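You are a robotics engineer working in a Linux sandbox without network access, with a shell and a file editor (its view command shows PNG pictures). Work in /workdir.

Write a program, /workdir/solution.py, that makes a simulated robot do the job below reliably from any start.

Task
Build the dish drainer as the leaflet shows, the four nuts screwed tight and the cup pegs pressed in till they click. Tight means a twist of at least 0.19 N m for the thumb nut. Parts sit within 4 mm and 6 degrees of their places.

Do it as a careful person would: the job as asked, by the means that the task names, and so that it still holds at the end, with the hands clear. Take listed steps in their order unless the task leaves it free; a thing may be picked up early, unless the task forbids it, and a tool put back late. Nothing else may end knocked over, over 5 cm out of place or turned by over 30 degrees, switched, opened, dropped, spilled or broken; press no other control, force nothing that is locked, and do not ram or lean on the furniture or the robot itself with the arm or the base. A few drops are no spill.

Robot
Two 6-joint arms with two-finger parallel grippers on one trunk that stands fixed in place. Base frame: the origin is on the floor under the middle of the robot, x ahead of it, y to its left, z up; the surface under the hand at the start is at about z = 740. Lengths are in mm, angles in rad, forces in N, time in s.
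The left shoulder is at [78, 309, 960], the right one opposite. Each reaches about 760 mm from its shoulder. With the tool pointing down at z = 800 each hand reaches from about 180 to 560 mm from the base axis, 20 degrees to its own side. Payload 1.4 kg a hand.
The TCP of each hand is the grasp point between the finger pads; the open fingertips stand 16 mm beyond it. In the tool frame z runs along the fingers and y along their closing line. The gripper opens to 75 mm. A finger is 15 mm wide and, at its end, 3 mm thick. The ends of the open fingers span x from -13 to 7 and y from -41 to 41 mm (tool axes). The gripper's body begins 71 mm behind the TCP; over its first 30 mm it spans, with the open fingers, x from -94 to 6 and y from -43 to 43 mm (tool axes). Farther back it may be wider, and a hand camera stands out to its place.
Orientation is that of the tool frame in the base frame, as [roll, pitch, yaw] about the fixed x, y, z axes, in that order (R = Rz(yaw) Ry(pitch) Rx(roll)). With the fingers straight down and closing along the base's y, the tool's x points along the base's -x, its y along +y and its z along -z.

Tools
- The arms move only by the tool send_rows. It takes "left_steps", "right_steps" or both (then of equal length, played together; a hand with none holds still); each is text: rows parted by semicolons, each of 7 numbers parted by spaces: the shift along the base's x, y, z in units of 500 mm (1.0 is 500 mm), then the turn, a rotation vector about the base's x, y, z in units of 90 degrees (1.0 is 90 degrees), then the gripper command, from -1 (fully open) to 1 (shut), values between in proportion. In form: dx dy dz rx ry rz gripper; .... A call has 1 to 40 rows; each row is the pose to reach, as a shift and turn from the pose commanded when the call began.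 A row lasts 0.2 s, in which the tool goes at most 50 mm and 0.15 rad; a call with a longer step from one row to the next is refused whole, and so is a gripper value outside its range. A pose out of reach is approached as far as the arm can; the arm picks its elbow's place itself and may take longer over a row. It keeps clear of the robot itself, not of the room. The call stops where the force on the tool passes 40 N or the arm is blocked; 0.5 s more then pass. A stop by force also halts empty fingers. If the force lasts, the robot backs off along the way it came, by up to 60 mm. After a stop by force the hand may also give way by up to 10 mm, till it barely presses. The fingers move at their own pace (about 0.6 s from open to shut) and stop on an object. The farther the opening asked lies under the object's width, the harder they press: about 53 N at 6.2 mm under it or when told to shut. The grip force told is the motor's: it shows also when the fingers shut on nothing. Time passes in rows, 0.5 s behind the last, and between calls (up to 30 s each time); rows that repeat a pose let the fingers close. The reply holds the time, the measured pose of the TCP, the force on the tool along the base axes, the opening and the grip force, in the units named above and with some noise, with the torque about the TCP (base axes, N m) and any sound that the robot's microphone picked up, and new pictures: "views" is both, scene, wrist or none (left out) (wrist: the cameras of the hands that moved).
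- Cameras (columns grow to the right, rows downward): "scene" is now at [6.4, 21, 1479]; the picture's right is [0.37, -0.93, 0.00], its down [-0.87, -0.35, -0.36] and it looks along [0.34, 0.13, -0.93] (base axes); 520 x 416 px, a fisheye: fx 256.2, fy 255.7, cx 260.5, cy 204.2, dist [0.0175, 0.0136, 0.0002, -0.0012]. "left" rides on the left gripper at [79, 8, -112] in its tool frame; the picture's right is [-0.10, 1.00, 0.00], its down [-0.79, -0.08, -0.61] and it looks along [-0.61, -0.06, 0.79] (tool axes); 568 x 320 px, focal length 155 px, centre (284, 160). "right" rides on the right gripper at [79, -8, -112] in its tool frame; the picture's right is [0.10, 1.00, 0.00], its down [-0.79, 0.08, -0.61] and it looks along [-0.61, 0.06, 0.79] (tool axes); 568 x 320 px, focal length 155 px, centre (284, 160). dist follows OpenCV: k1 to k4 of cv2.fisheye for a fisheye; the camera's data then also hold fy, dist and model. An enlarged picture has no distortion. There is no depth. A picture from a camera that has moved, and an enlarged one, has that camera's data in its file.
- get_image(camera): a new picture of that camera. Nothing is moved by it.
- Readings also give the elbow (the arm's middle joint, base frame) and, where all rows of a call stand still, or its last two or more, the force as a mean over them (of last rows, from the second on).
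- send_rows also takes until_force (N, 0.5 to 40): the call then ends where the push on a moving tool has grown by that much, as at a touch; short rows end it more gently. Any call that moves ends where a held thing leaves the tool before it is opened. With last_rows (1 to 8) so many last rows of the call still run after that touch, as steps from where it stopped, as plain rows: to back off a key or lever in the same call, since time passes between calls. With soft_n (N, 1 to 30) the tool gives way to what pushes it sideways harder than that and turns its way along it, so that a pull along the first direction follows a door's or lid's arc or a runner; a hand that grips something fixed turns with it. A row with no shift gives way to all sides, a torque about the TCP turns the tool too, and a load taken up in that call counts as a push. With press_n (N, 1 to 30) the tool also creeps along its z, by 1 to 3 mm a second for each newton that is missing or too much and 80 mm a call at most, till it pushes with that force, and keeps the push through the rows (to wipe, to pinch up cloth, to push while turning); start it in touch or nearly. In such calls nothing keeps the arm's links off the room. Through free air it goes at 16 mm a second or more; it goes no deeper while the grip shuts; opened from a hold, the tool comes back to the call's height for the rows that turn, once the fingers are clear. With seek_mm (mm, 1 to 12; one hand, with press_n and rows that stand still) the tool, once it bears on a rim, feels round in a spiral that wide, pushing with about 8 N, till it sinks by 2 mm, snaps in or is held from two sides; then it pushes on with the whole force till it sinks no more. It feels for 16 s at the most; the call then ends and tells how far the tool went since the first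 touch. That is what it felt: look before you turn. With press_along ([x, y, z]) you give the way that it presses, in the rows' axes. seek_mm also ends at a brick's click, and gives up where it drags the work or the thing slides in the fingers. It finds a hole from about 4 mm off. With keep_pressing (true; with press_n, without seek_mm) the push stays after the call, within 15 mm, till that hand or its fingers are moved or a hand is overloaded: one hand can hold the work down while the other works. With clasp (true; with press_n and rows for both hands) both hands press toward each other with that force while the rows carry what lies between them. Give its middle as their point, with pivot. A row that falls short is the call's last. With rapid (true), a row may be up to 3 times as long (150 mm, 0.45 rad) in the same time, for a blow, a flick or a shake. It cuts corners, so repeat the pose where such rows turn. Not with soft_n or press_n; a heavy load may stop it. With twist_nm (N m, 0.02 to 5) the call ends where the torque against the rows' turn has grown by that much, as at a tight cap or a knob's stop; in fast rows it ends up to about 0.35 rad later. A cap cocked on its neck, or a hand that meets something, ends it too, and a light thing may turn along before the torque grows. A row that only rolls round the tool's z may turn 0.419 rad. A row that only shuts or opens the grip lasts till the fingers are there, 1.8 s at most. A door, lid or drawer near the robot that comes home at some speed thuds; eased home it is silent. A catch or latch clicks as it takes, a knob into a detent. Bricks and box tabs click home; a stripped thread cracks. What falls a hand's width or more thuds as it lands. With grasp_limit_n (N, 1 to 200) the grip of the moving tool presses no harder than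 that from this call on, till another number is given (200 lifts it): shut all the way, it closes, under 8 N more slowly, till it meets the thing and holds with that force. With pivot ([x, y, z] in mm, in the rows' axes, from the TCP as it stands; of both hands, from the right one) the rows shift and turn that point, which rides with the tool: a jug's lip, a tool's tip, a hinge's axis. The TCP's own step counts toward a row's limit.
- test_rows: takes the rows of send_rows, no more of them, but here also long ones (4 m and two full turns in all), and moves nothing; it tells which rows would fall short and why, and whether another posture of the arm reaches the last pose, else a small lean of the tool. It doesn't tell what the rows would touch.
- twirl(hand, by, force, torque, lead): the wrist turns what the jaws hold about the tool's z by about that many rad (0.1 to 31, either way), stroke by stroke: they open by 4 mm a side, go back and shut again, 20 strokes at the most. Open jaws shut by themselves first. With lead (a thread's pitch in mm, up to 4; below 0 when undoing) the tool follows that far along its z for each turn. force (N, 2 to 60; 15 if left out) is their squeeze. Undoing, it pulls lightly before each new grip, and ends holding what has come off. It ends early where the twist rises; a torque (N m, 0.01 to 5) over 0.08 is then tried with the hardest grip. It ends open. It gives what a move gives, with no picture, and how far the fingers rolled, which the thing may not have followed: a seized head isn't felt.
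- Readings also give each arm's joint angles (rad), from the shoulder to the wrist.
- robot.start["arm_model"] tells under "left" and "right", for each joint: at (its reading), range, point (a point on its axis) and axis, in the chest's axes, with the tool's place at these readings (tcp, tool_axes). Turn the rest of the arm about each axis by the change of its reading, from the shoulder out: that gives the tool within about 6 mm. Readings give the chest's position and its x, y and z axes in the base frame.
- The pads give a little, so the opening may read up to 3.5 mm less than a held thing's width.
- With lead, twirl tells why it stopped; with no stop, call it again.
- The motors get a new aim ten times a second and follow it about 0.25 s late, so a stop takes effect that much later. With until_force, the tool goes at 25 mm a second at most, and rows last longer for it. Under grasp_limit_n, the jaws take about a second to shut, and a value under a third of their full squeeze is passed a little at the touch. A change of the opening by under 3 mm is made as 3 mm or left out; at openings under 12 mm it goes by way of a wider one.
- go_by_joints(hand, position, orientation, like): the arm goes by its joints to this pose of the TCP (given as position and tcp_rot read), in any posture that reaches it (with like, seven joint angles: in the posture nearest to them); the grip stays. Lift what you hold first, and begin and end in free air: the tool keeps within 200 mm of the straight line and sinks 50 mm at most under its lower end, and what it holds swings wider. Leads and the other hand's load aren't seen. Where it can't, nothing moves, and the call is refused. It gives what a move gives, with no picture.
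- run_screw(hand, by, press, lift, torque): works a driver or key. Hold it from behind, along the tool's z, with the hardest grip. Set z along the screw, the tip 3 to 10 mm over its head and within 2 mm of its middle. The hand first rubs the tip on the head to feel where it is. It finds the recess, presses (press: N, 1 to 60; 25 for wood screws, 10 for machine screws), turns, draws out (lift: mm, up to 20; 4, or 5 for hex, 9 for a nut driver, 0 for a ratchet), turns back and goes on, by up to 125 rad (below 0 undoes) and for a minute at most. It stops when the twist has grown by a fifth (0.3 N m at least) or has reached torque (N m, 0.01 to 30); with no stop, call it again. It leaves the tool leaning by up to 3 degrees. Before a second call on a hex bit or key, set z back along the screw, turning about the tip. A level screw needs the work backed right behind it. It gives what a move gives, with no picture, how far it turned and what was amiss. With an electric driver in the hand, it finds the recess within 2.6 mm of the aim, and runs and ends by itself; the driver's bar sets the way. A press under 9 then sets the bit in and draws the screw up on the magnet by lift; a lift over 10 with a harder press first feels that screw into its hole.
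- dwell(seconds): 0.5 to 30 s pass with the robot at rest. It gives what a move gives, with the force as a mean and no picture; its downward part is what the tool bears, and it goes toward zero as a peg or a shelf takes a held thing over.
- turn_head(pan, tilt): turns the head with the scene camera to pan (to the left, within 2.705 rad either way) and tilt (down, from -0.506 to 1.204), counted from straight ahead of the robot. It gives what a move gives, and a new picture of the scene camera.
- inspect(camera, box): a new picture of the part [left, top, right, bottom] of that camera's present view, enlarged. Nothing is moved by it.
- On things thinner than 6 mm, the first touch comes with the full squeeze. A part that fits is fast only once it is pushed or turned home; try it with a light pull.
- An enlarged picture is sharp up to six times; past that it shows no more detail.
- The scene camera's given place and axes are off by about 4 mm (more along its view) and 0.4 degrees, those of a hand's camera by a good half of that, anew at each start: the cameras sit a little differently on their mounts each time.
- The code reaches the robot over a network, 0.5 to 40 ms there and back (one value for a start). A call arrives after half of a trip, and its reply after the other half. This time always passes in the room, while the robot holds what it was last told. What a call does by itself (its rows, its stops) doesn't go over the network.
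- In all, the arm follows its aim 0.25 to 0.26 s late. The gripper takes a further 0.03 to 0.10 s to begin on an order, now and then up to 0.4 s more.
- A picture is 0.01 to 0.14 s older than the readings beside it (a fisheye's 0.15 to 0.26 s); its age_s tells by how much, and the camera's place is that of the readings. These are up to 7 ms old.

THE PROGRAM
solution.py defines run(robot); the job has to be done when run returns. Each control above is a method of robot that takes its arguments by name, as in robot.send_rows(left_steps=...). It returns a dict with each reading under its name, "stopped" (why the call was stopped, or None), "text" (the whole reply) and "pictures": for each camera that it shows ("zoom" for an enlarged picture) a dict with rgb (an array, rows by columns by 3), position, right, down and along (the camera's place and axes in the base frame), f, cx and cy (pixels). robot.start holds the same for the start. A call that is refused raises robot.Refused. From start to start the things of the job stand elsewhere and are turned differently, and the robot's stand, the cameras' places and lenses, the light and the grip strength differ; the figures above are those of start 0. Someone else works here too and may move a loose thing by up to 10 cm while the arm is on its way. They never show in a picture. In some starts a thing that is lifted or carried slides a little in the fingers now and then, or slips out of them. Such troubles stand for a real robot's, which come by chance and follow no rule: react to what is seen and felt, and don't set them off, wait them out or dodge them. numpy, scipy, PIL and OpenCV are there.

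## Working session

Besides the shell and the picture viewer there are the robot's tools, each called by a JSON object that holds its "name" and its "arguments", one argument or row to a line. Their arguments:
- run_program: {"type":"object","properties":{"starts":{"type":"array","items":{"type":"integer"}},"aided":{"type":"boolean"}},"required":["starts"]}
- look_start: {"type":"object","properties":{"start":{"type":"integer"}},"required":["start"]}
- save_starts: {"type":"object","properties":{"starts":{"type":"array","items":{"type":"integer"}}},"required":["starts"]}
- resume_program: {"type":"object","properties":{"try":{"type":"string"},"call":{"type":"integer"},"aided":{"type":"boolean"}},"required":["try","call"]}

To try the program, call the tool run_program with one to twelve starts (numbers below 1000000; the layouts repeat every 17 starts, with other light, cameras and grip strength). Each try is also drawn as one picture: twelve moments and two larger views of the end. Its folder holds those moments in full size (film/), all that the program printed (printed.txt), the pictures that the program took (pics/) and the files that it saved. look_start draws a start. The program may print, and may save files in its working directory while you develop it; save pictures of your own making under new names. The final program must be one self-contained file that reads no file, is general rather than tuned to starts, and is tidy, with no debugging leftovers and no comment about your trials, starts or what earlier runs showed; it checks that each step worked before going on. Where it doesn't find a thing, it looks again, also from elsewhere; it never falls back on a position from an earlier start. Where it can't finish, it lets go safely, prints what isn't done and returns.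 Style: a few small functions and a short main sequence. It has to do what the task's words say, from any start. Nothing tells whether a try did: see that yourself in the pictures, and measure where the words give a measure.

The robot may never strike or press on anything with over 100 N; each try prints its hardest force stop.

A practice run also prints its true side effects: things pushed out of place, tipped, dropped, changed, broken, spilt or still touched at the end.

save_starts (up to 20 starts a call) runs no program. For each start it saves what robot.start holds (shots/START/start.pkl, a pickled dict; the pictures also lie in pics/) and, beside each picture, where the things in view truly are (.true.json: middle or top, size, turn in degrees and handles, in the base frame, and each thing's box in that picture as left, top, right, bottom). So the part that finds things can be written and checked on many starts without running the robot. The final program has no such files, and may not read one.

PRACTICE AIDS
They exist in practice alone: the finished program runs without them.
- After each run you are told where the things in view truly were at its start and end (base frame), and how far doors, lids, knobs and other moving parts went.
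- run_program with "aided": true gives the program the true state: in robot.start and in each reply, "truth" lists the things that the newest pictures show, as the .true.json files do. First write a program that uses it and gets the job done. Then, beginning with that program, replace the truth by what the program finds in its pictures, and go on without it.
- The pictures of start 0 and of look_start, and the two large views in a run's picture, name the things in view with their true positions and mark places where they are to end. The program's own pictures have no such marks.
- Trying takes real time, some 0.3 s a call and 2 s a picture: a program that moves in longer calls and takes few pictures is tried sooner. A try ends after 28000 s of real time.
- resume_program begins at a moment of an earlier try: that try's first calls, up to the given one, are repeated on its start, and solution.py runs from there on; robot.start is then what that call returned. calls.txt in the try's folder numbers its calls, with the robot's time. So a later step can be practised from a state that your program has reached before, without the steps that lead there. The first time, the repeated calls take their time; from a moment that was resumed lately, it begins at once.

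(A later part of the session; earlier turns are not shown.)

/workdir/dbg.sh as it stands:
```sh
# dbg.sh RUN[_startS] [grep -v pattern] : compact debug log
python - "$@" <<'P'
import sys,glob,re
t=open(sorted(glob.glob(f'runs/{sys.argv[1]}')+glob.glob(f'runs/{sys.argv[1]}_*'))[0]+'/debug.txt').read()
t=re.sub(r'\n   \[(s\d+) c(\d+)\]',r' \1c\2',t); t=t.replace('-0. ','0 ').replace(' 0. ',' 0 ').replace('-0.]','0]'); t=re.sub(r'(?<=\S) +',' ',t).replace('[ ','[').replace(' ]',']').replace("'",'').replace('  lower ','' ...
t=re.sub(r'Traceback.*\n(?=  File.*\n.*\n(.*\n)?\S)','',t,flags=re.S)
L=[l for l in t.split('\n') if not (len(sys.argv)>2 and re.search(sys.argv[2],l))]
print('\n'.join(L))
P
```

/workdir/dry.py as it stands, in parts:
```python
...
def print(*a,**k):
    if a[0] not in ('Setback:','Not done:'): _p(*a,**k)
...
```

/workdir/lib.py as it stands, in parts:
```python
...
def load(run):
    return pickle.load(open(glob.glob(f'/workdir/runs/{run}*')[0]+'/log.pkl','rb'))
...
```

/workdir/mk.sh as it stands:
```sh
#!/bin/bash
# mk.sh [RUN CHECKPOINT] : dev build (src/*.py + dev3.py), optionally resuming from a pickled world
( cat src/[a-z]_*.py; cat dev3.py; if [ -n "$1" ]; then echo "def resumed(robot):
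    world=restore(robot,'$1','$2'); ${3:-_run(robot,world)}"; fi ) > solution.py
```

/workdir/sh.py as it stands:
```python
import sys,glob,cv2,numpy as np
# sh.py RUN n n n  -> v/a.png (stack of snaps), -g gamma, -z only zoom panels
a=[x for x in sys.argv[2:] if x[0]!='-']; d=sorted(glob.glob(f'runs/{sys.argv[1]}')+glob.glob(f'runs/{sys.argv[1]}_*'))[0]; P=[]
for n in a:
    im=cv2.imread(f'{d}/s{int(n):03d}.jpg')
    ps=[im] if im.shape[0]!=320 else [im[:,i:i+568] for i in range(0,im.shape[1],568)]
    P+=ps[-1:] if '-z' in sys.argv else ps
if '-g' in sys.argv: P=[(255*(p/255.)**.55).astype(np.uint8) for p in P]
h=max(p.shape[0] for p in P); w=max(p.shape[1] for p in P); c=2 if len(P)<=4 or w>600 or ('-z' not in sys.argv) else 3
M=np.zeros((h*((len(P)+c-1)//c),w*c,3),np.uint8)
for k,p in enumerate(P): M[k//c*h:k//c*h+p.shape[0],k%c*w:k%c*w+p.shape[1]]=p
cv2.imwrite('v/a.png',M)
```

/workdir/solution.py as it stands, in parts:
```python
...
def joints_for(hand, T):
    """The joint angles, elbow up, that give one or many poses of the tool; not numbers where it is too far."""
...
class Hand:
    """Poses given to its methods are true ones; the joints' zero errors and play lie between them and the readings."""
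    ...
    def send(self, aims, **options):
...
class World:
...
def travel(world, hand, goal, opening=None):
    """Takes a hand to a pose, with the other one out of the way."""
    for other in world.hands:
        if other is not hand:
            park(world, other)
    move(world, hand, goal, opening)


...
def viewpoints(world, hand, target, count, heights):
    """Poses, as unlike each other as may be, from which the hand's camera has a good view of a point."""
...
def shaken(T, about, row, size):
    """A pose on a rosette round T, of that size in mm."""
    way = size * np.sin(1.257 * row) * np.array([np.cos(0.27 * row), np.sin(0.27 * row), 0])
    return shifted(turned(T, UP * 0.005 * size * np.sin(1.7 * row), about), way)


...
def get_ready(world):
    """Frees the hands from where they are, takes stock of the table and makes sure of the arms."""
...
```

View /workdir/v/a.png

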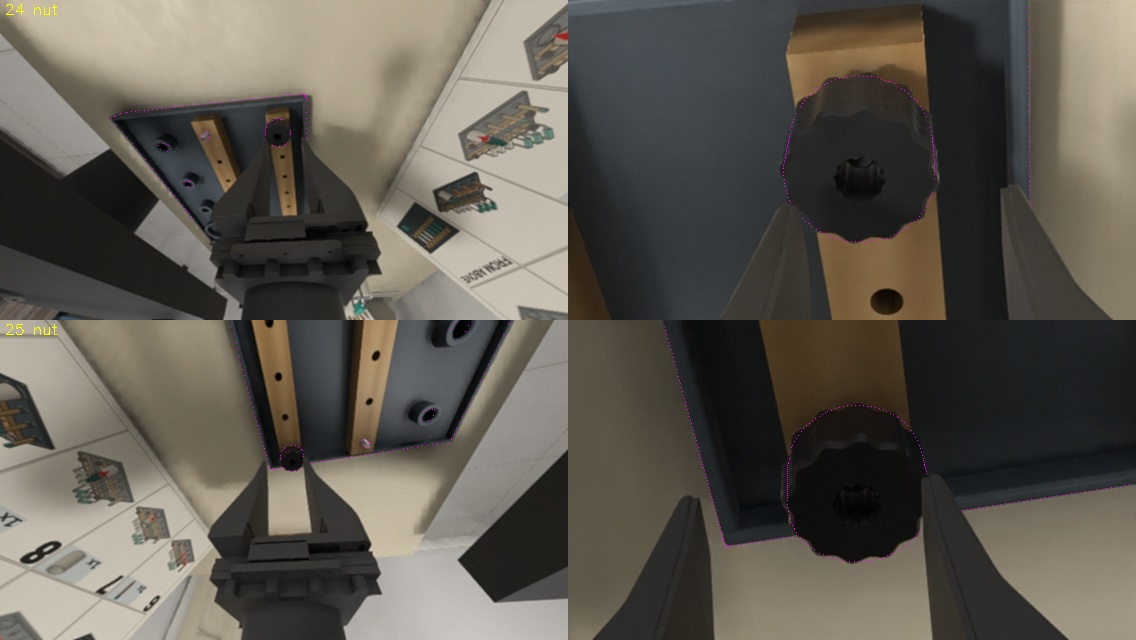

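```bash
cd /workdir && cat >> dev3.py <<'E'
JLOG=[]; _send=Hand.send
def _logged(self,aims,**o):
    try: return _send(self,aims,**o)
    finally: JLOG.append((CALLS[0],self.name,sys._getframe(1).f_code.co_name,[f.name for f in traceback.extract_stack()][-8:],joints_for(self.name,self.aim),self.joints,self.force,np.array(self.reply[self.name+'_torque']),self.opening,self.held and self.held.kind))
Hand.send=_logged
import atexit
_run2=run
def run(robot):
    _run2(robot); pickle.dump(JLOG,open('jlog.pkl','wb'))
E
./mk.sh && cat >> solution.py <<'E'
def resumed(robot):
    world=World(robot); get_ready(world)
    for hand in world.hands:
        for pose in viewpoints(world, hand, world.base.place, 4, (160, 220)):
            travel(world,hand,pose)
            hand.send([shaken(hand.aim, hand.pose[:3,3], row, 6 - 0.3 * row) for row in range(21)])
E
```

```text
(no output)
```

{"name": "run_program", "arguments": {
  "starts": [13,1,4],
  "aided": true
}}

```text
start 13: the program ran to its end; ended at 275 s after 136 calls; force stops 0; side effects: none; picture: runs/040_start13/film.png
truly, at the start (base frame, mm): drainer base middle [441.0, 44.0, 761.0], turned -90.0 degrees; drainer rail middle [377.0, 247.0, 750.0], turned -1.0 degrees; drainer rail middle [339.0, 314.0, 750.0], turned -3.0 degrees; tall hoop middle [537.0, -197.0, 806.0], turned -3.0 degrees; tall hoop middle [495.0, -195.0, 806.0], turned -3.0 degrees; tall hoop middle [453.0, -193.0, 806.0], turned -3.0 degrees; low hoop middle [411.0, -191.0, 788.0], turned -3.0 degrees; low hoop middle [369.0, -190.0, 788.0], turned -3.0 degrees; low hoop middle [327.0, -188.0, 788.0], turned -3.0 degrees; cutlery pot middle [583.0, -338.0, 780.0], turned 149.0 degrees; pot divider middle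 [303.0, -333.0, 790.0], turned -114.0 degrees; thumb nut middle [316.0, 419.0, 747.0], turned 18.0 degrees; thumb nut middle [240.0, -199.0, 747.0], turned 89.0 degrees; thumb nut middle [207.0, -314.0, 747.0], turned 49.0 degrees; thumb nut middle [228.0, -122.0, 747.0], turned -130.0 degrees; cup peg middle [415.0, 404.0, 795.0], turned -95.0 degrees
truly, at the end (base frame, mm): drainer base middle [441.0, 44.0, 761.0], turned -90.0 degrees; drainer rail middle [377.0, 247.0, 750.0], turned -1.0 degrees; drainer rail middle [339.0, 314.0, 750.0], turned -3.0 degrees; tall hoop middle [537.0, -197.0, 806.0], turned -3.0 degrees; tall hoop middle [495.0, -195.0, 806.0], turned -3.0 degrees; tall hoop middle [453.0, -193.0, 806.0], turned -3.0 degrees; low hoop middle [411.0, -191.0, 788.0], turned -3.0 degrees; low hoop middle [369.0, -190.0, 788.0], turned -3.0 degrees; low hoop middle [327.0, -188.0, 788.0], turned -3.0 degrees; cutlery pot middle [583.0, -338.0, 780.0], turned 149.0 degrees; pot divider middle [303.0, -333.0, 790.0], turned -114.0 degrees; thumb nut middle [316.0, 419.0, 747.0], turned 18.0 degrees; thumb nut middle [240.0, -199.0, 747.0], turned 89.0 degrees; thumb nut middle [207.0, -314.0, 747.0], turned 49.0 degrees; thumb nut middle [228.0, -122.0, 747.0], turned -130.0 degrees; cup peg middle [415.0, 404.0, 795.0], turned -95.0 degrees
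real time 106

start 1: the program ran to its end; ended at 274 s after 136 calls; force stops 0; side effects: none; picture: runs/040_start1/film.png
truly, at the start (base frame, mm): drainer base middle [505.0, -83.0, 761.0], turned -91.0 degrees; drainer rail middle [454.0, 111.0, 750.0], turned 2.0 degrees; drainer rail middle [445.0, 158.0, 750.0], turned 0.0 degrees; tall hoop middle [542.0, -337.0, 806.0], turned -3.0 degrees; tall hoop middle [500.0, -335.0, 806.0], turned -3.0 degrees; tall hoop middle [458.0, -333.0, 806.0], turned -3.0 degrees; low hoop middle [416.0, -330.0, 788.0], turned -3.0 degrees; low hoop middle [374.0, -328.0, 788.0], turned -3.0 degrees; low hoop middle [332.0, -326.0, 788.0], turned -3.0 degrees; cutlery pot middle [610.0, -414.0, 780.0], turned 2.0 degrees; pot divider middle [435.0, -479.0, 790.0], turned 97.0 degrees; thumb nut middle [341.0, -33.0, 747.0], turned 12.0 degrees; thumb nut middle [289.0, -200.0, 747.0], turned -22.0 degrees; thumb nut middle [274.0, -335.0, 747.0], turned 119.0 degrees; thumb nut middle [311.0, -481.0, 747.0], turned 58.0 degrees; cup peg middle [392.0, 230.0, 795.0], turned -52.0 degrees
truly, at the end (base frame, mm): drainer base middle [505.0, -83.0, 761.0], turned -91.0 degrees; drainer rail middle [454.0, 111.0, 750.0], turned 2.0 degrees; drainer rail middle [445.0, 158.0, 750.0], turned 0.0 degrees; tall hoop middle [542.0, -337.0, 806.0], turned -3.0 degrees; tall hoop middle [500.0, -335.0, 806.0], turned -3.0 degrees; tall hoop middle [458.0, -333.0, 806.0], turned -3.0 degrees; low hoop middle [416.0, -330.0, 788.0], turned -3.0 degrees; low hoop middle [374.0, -328.0, 788.0], turned -3.0 degrees; low hoop middle [332.0, -326.0, 788.0], turned -3.0 degrees; cutlery pot middle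 [610.0, -414.0, 780.0], turned 2.0 degrees; thumb nut middle [341.0, -33.0, 747.0], turned 12.0 degrees; thumb nut middle [289.0, -200.0, 747.0], turned -22.0 degrees; thumb nut middle [274.0, -335.0, 747.0], turned 119.0 degrees; thumb nut middle [311.0, -481.0, 747.0], turned 58.0 degrees; cup peg middle [392.0, 230.0, 795.0], turned -52.0 degrees; cup peg middle [435.0, 264.0, 795.0], turned -52.0 degrees
real time 107

start 4: the program ran to its end; ended at 259 s after 136 calls; force stops 0; side effects: none; picture: runs/040_start4/film.png
truly, at the start (base frame, mm): drainer base middle [530.0, 57.0, 761.0], turned -83.0 degrees; drainer rail middle [457.0, 253.0, 750.0], turned 1.0 degrees; drainer rail middle [447.0, 299.0, 750.0], turned 0.0 degrees; tall hoop middle [532.0, -188.0, 806.0], turned -2.0 degrees; tall hoop middle [490.0, -187.0, 806.0], turned -2.0 degrees; tall hoop middle [448.0, -185.0, 806.0], turned -2.0 degrees; low hoop middle [406.0, -183.0, 788.0], turned -2.0 degrees; low hoop middle [364.0, -182.0, 788.0], turned -2.0 degrees; low hoop middle [322.0, -180.0, 788.0], turned -2.0 degrees; cutlery pot middle [495.0, -355.0, 780.0], turned 41.0 degrees; pot divider middle [374.0, -371.0, 790.0], turned -137.0 degrees; thumb nut middle [259.0, 305.0, 747.0], turned -92.0 degrees; thumb nut middle [275.0, 41.0, 747.0], turned 164.0 degrees; thumb nut middle [364.0, 155.0, 747.0], turned -48.0 degrees; thumb nut middle [332.0, 67.0, 747.0], turned -55.0 degrees; cup peg middle [355.0, 377.0, 795.0], turned -59.0 degrees
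truly, at the end (base frame, mm): drainer base middle [530.0, 57.0, 761.0], turned -83.0 degrees; drainer rail middle [457.0, 253.0, 750.0], turned 1.0 degrees; drainer rail middle [447.0, 299.0, 750.0], turned 0.0 degrees; tall hoop middle [532.0, -188.0, 806.0], turned -2.0 degrees; tall hoop middle [490.0, -187.0, 806.0], turned -2.0 degrees; tall hoop middle [448.0, -185.0, 806.0], turned -2.0 degrees; low hoop middle [406.0, -183.0, 788.0], turned -2.0 degrees; low hoop middle [364.0, -182.0, 788.0], turned -2.0 degrees; low hoop middle [322.0, -180.0, 788.0], turned -2.0 degrees; pot divider middle [374.0, -371.0, 790.0], turned -137.0 degrees; thumb nut middle [259.0, 305.0, 747.0], turned -92.0 degrees; thumb nut middle [275.0, 41.0, 747.0], turned 164.0 degrees; thumb nut middle [364.0, 155.0, 747.0], turned -48.0 degrees; thumb nut middle [332.0, 67.0, 747.0], turned -55.0 degrees; cup peg middle [355.0, 377.0, 795.0], turned -59.0 degrees; cup peg middle [403.0, 406.0, 795.0], turned -59.0 degrees
real time 100
```

```bash
cd /workdir && cat > t21.py <<'E'
import pickle,sys,numpy as np
np.set_printoptions(precision=0,suppress=True,linewidth=200)
for s in sys.argv[1:]:
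    L=pickle.load(open(f'runs/{s}/jlog.pkl','rb'))
    for h in ('left','right'):
        for tag in ('view','resumed'):
            E=np.array([l[4]-l[5] for l in L if l[1]==h and l[2]==tag])*1e3
            print(s,h,tag,len(E),'mean',E.mean(0),'sd',E.std(0))
            if tag=='resumed' and '13' in s: print(E, np.array([l[5] for l in L if l[1]==h and l[2]==tag])*100)
E
python t21.py 040_start13 040_start1 040_start4
```

```text
040_start13 left view 8 mean [-1.  1. -0. -0. -1.  1.] sd [2. 2. 4. 3. 4. 3.]
040_start13 left resumed 4 mean [-1. -1. -1.  0. -1. -1.] sd [1. 3. 4. 3. 1. 3.]
[[-2. -5.  4. -4. -2. -1.]
 [-2.  1. -4.  3. -2. -5.]
 [-0.  3. -5.  4.  1. -1.]
 [-0. -2.  1. -2. -1.  2.]] [[ 45.  46. 153.  98. 140. -91.]
 [ 86.  42. 145.  91. 175.  46.]
 [109. -51. 242.  83. 181.  54.]
 [ 75.  70. 113. 133. 185. 176.]]
040_start13 right view 8 mean [ 1.  4. -4.  1.  1.  1.] sd [1. 3. 3. 3. 3. 3.]
040_start13 right resumed 4 mean [-1.  1. -1.  1. -1. -0.] sd [0. 1. 3. 1. 1. 2.]
[[-1.  0. -2. -1. -2. -1.]
 [-0.  3. -5.  2.  1. -2.]
 [-1.  1.  1. -0. -3. -0.]
 [-0. -1.  0.  2. -2.  3.]] [[ 103.   61.  138.   98.  178. -195.]
 [  78.   58.  132.   88.  148.  -28.]
 [ 139.   34.  163.   98.  195.  132.]
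 [  47.   78.  100.  123.  134.  172.]]
040_start1 left view 8 mean [ 1. -1.  0.  0.  1.  0.] sd [2. 4. 5. 3. 3. 3.]
040_start1 left resumed 4 mean [ 0. -4.  4. -2. -1. -1.] sd [1. 2. 2. 1. 1. 1.]
040_start1 right view 8 mean [-0.  2. -3.  1. -0.  1.] sd [2. 3. 5. 3. 3. 3.]
040_start1 right resumed 4 mean [-0. -1.  0. -2.  1.  3.] sd [1. 1. 1. 2. 2. 2.]
040_start4 left view 8 mean [ 0.  3. -4.  2.  2.  2.] sd [1. 3. 5. 4. 3. 4.]
040_start4 left resumed 4 mean [ 1. -2.  2. -1.  1. -0.] sd [1. 1. 2. 2. 1. 2.]
040_start4 right view 8 mean [-1.  2. -1.  0. -1.  0.] sd [1. 2. 3. 3. 3. 3.]
040_start4 right resumed 4 mean [ 0.  0.  1. -0.  1.  3.] sd [1. 0. 2. 0. 1. 2.]
```

```bash
cd /workdir && bash dbg.sh 039_start7 | grep -B3 "SETBACK the nut is not" | cut -c1-200; python sh.py 039_start7 82 83
```

```text
  look {nut: 0.89, base: 0.86, rail: 0.93} wrist:[-0.3 0.1 -0.9 -0.4 -3.2 0.1] pinch:[0.4 0 0.2 -0.2 3.7 0] base:[0.1 -0.2 0 0 0 -1.3] rail:[0.1 -0.1 0 0 0.1 -0.2] rail:[0 0.1 0 0 0.1 0] s82c938
  seated [1.2 0 -2. -3.4 -7.5 5.9]
  look {nut: 0.26, base: 0.5} wrist:[0 0.4 0.2 -0.9 7. 3.3] base:[2.6 -0.4 0 0 0 -1.3] nut:[-0.5 0 -0.2 -0.1 -0.6 -0.1] s83c943
SETBACK the nut is not where it was [<lambda>, build, add_part, carry, give, look_at] 943
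```

View /workdir/v/a.png

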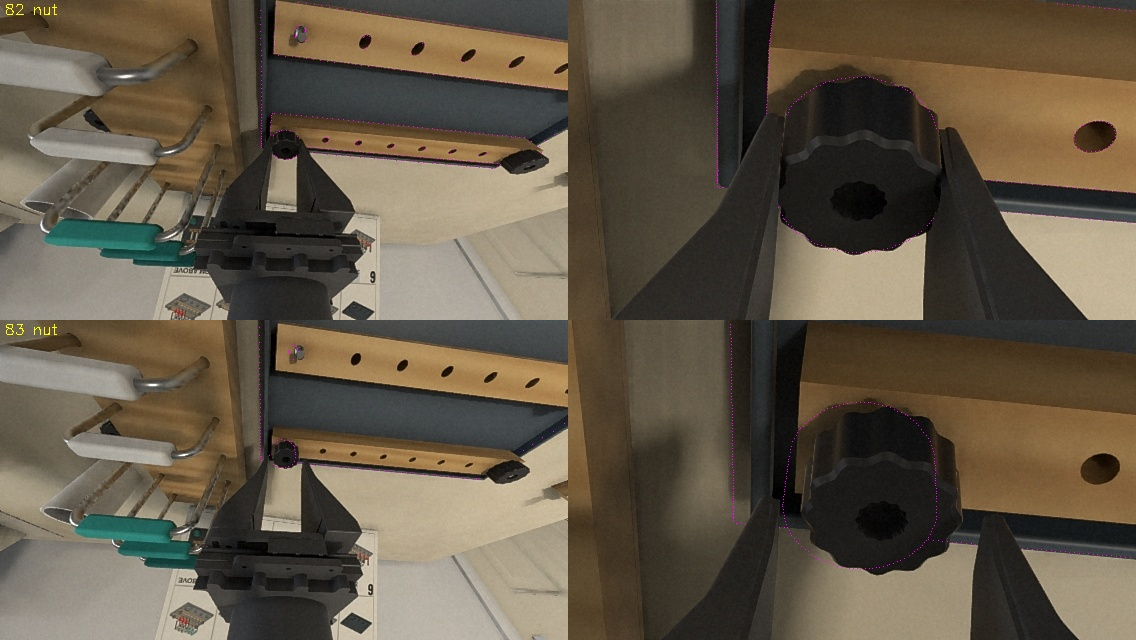

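```bash
cd /workdir && python -c "
import json,glob
f=sorted(glob.glob('shots/0/pics/*scene*.true.json'))[0]
d=json.load(open(f)); d=d if isinstance(d,list) else d.get('things',d)
print(len(d))
for t in d[:1]+d[10:18]: print(t)
"; cat lib.py | head -30
```

```text
16
{'name': 'drainer base', 'centre': [475.0, -50.0, 761.0], 'size': [300.0, 220.0, 41.0], 'yaw': -90.0, 'tilt': 0, 'foot_top_z': [740.0, 781.0], 'box': [278, 130, 379, 215]}
{'name': 'pot divider', 'centre': [634.0, -321.0, 790.0], 'size': [47.0, 47.0, 100.0], 'yaw': 112.0, 'tilt': 0, 'foot_top_z': [740.0, 840.0], 'box': [400, 146, 422, 169]}
{'name': 'thumb nut', 'centre': [648.0, -67.0, 747.0], 'size': [26.0, 26.0, 14.0], 'yaw': -29.0, 'tilt': 0, 'foot_top_z': [740.0, 754.0], 'box': [342, 131, 351, 138]}
{'name': 'thumb nut', 'centre': [357.0, 166.0, 747.0], 'size': [26.0, 26.0, 14.0], 'yaw': 50.0, 'tilt': 0, 'foot_top_z': [740.0, 754.0], 'box': [253, 173, 262, 182]}
{'name': 'thumb nut', 'centre': [277.0, 22.0, 747.0], 'size': [26.0, 26.0, 14.0], 'yaw': 33.0, 'tilt': 0, 'foot_top_z': [740.0, 754.0], 'box': [288, 210, 297, 219]}
{'name': 'thumb nut', 'centre': [272.0, -152.0, 747.0], 'size': [26.0, 26.0, 14.0], 'yaw': 106.0, 'tilt': 0, 'foot_top_z': [740.0, 754.0], 'box': [339, 232, 349, 241]}
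{'name': 'cup peg', 'centre': [407.0, 302.0, 795.0], 'size': [17.0, 17.0, 100.0], 'yaw': -89.0, 'tilt': 0, 'foot_top_z': [745.0, 845.0], 'box': [220, 135, 227, 152]}
import glob, pickle, os
for _f in sorted(glob.glob('/workdir/src/[a-z]_*.py')):
    exec(compile(open(_f).read(),_f,'exec'))
from PIL import Image
np.set_printoptions(precision=2,suppress=True,linewidth=170)
def load(run):
    return pickle.load(open(glob.glob(f'/workdir/runs/{run}*')[0]+'/log.pkl','rb'))
def readpose(r,h): return frame(r[h+'_position'],Rotation.from_euler('xyz',r[h+'_tcp_rot']).as_matrix())
def overlay(view,bodies,scene=None,scale=2,allo=False,edges=None):
    im=cv2.resize(view.rgb,None,fx=scale,fy=scale,interpolation=cv2.INTER_CUBIC)
    def dots(px,col):
        for p in px:
            x,y=((p+0.5)*scale-0.5).round().astype(int)
            if 0<=x<im.shape[1] and 0<=y<im.shape[0]: im[y,x]=col; 
    for b in bodies:
        if allo:
            for s in b.solids:
                old=s.traced; s.traced=True
            P,_,_=outline(b,view,2.0); px,d=view.project(P); dots(px[d>20],(255,0,255))
        else:
            e=Edges(b,view,scene or bodies,1.5); dots(e.pixels(),(255,0,255))
    return im
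def grid(ims,cols,out):
    h=max(i.shape[0] for i in ims);w=max(i.shape[1] for i in ims)
    M=np.zeros((h*((len(ims)+cols-1)//cols),w*cols,3),np.uint8)
    for k,i in enumerate(ims): M[(k//cols)*h:(k//cols)*h+i.shape[0],(k%cols)*w:(k%cols)*w+i.shape[1]]=i
    Image.fromarray(M).save(out)
def hand_bodies(T,opening):
    tool=Body('palm',T)
    return [tool,Body('finger+',frame((0,opening/2,0)),tool),Body('finger-',frame((0,-opening/2,0)),tool)]
```

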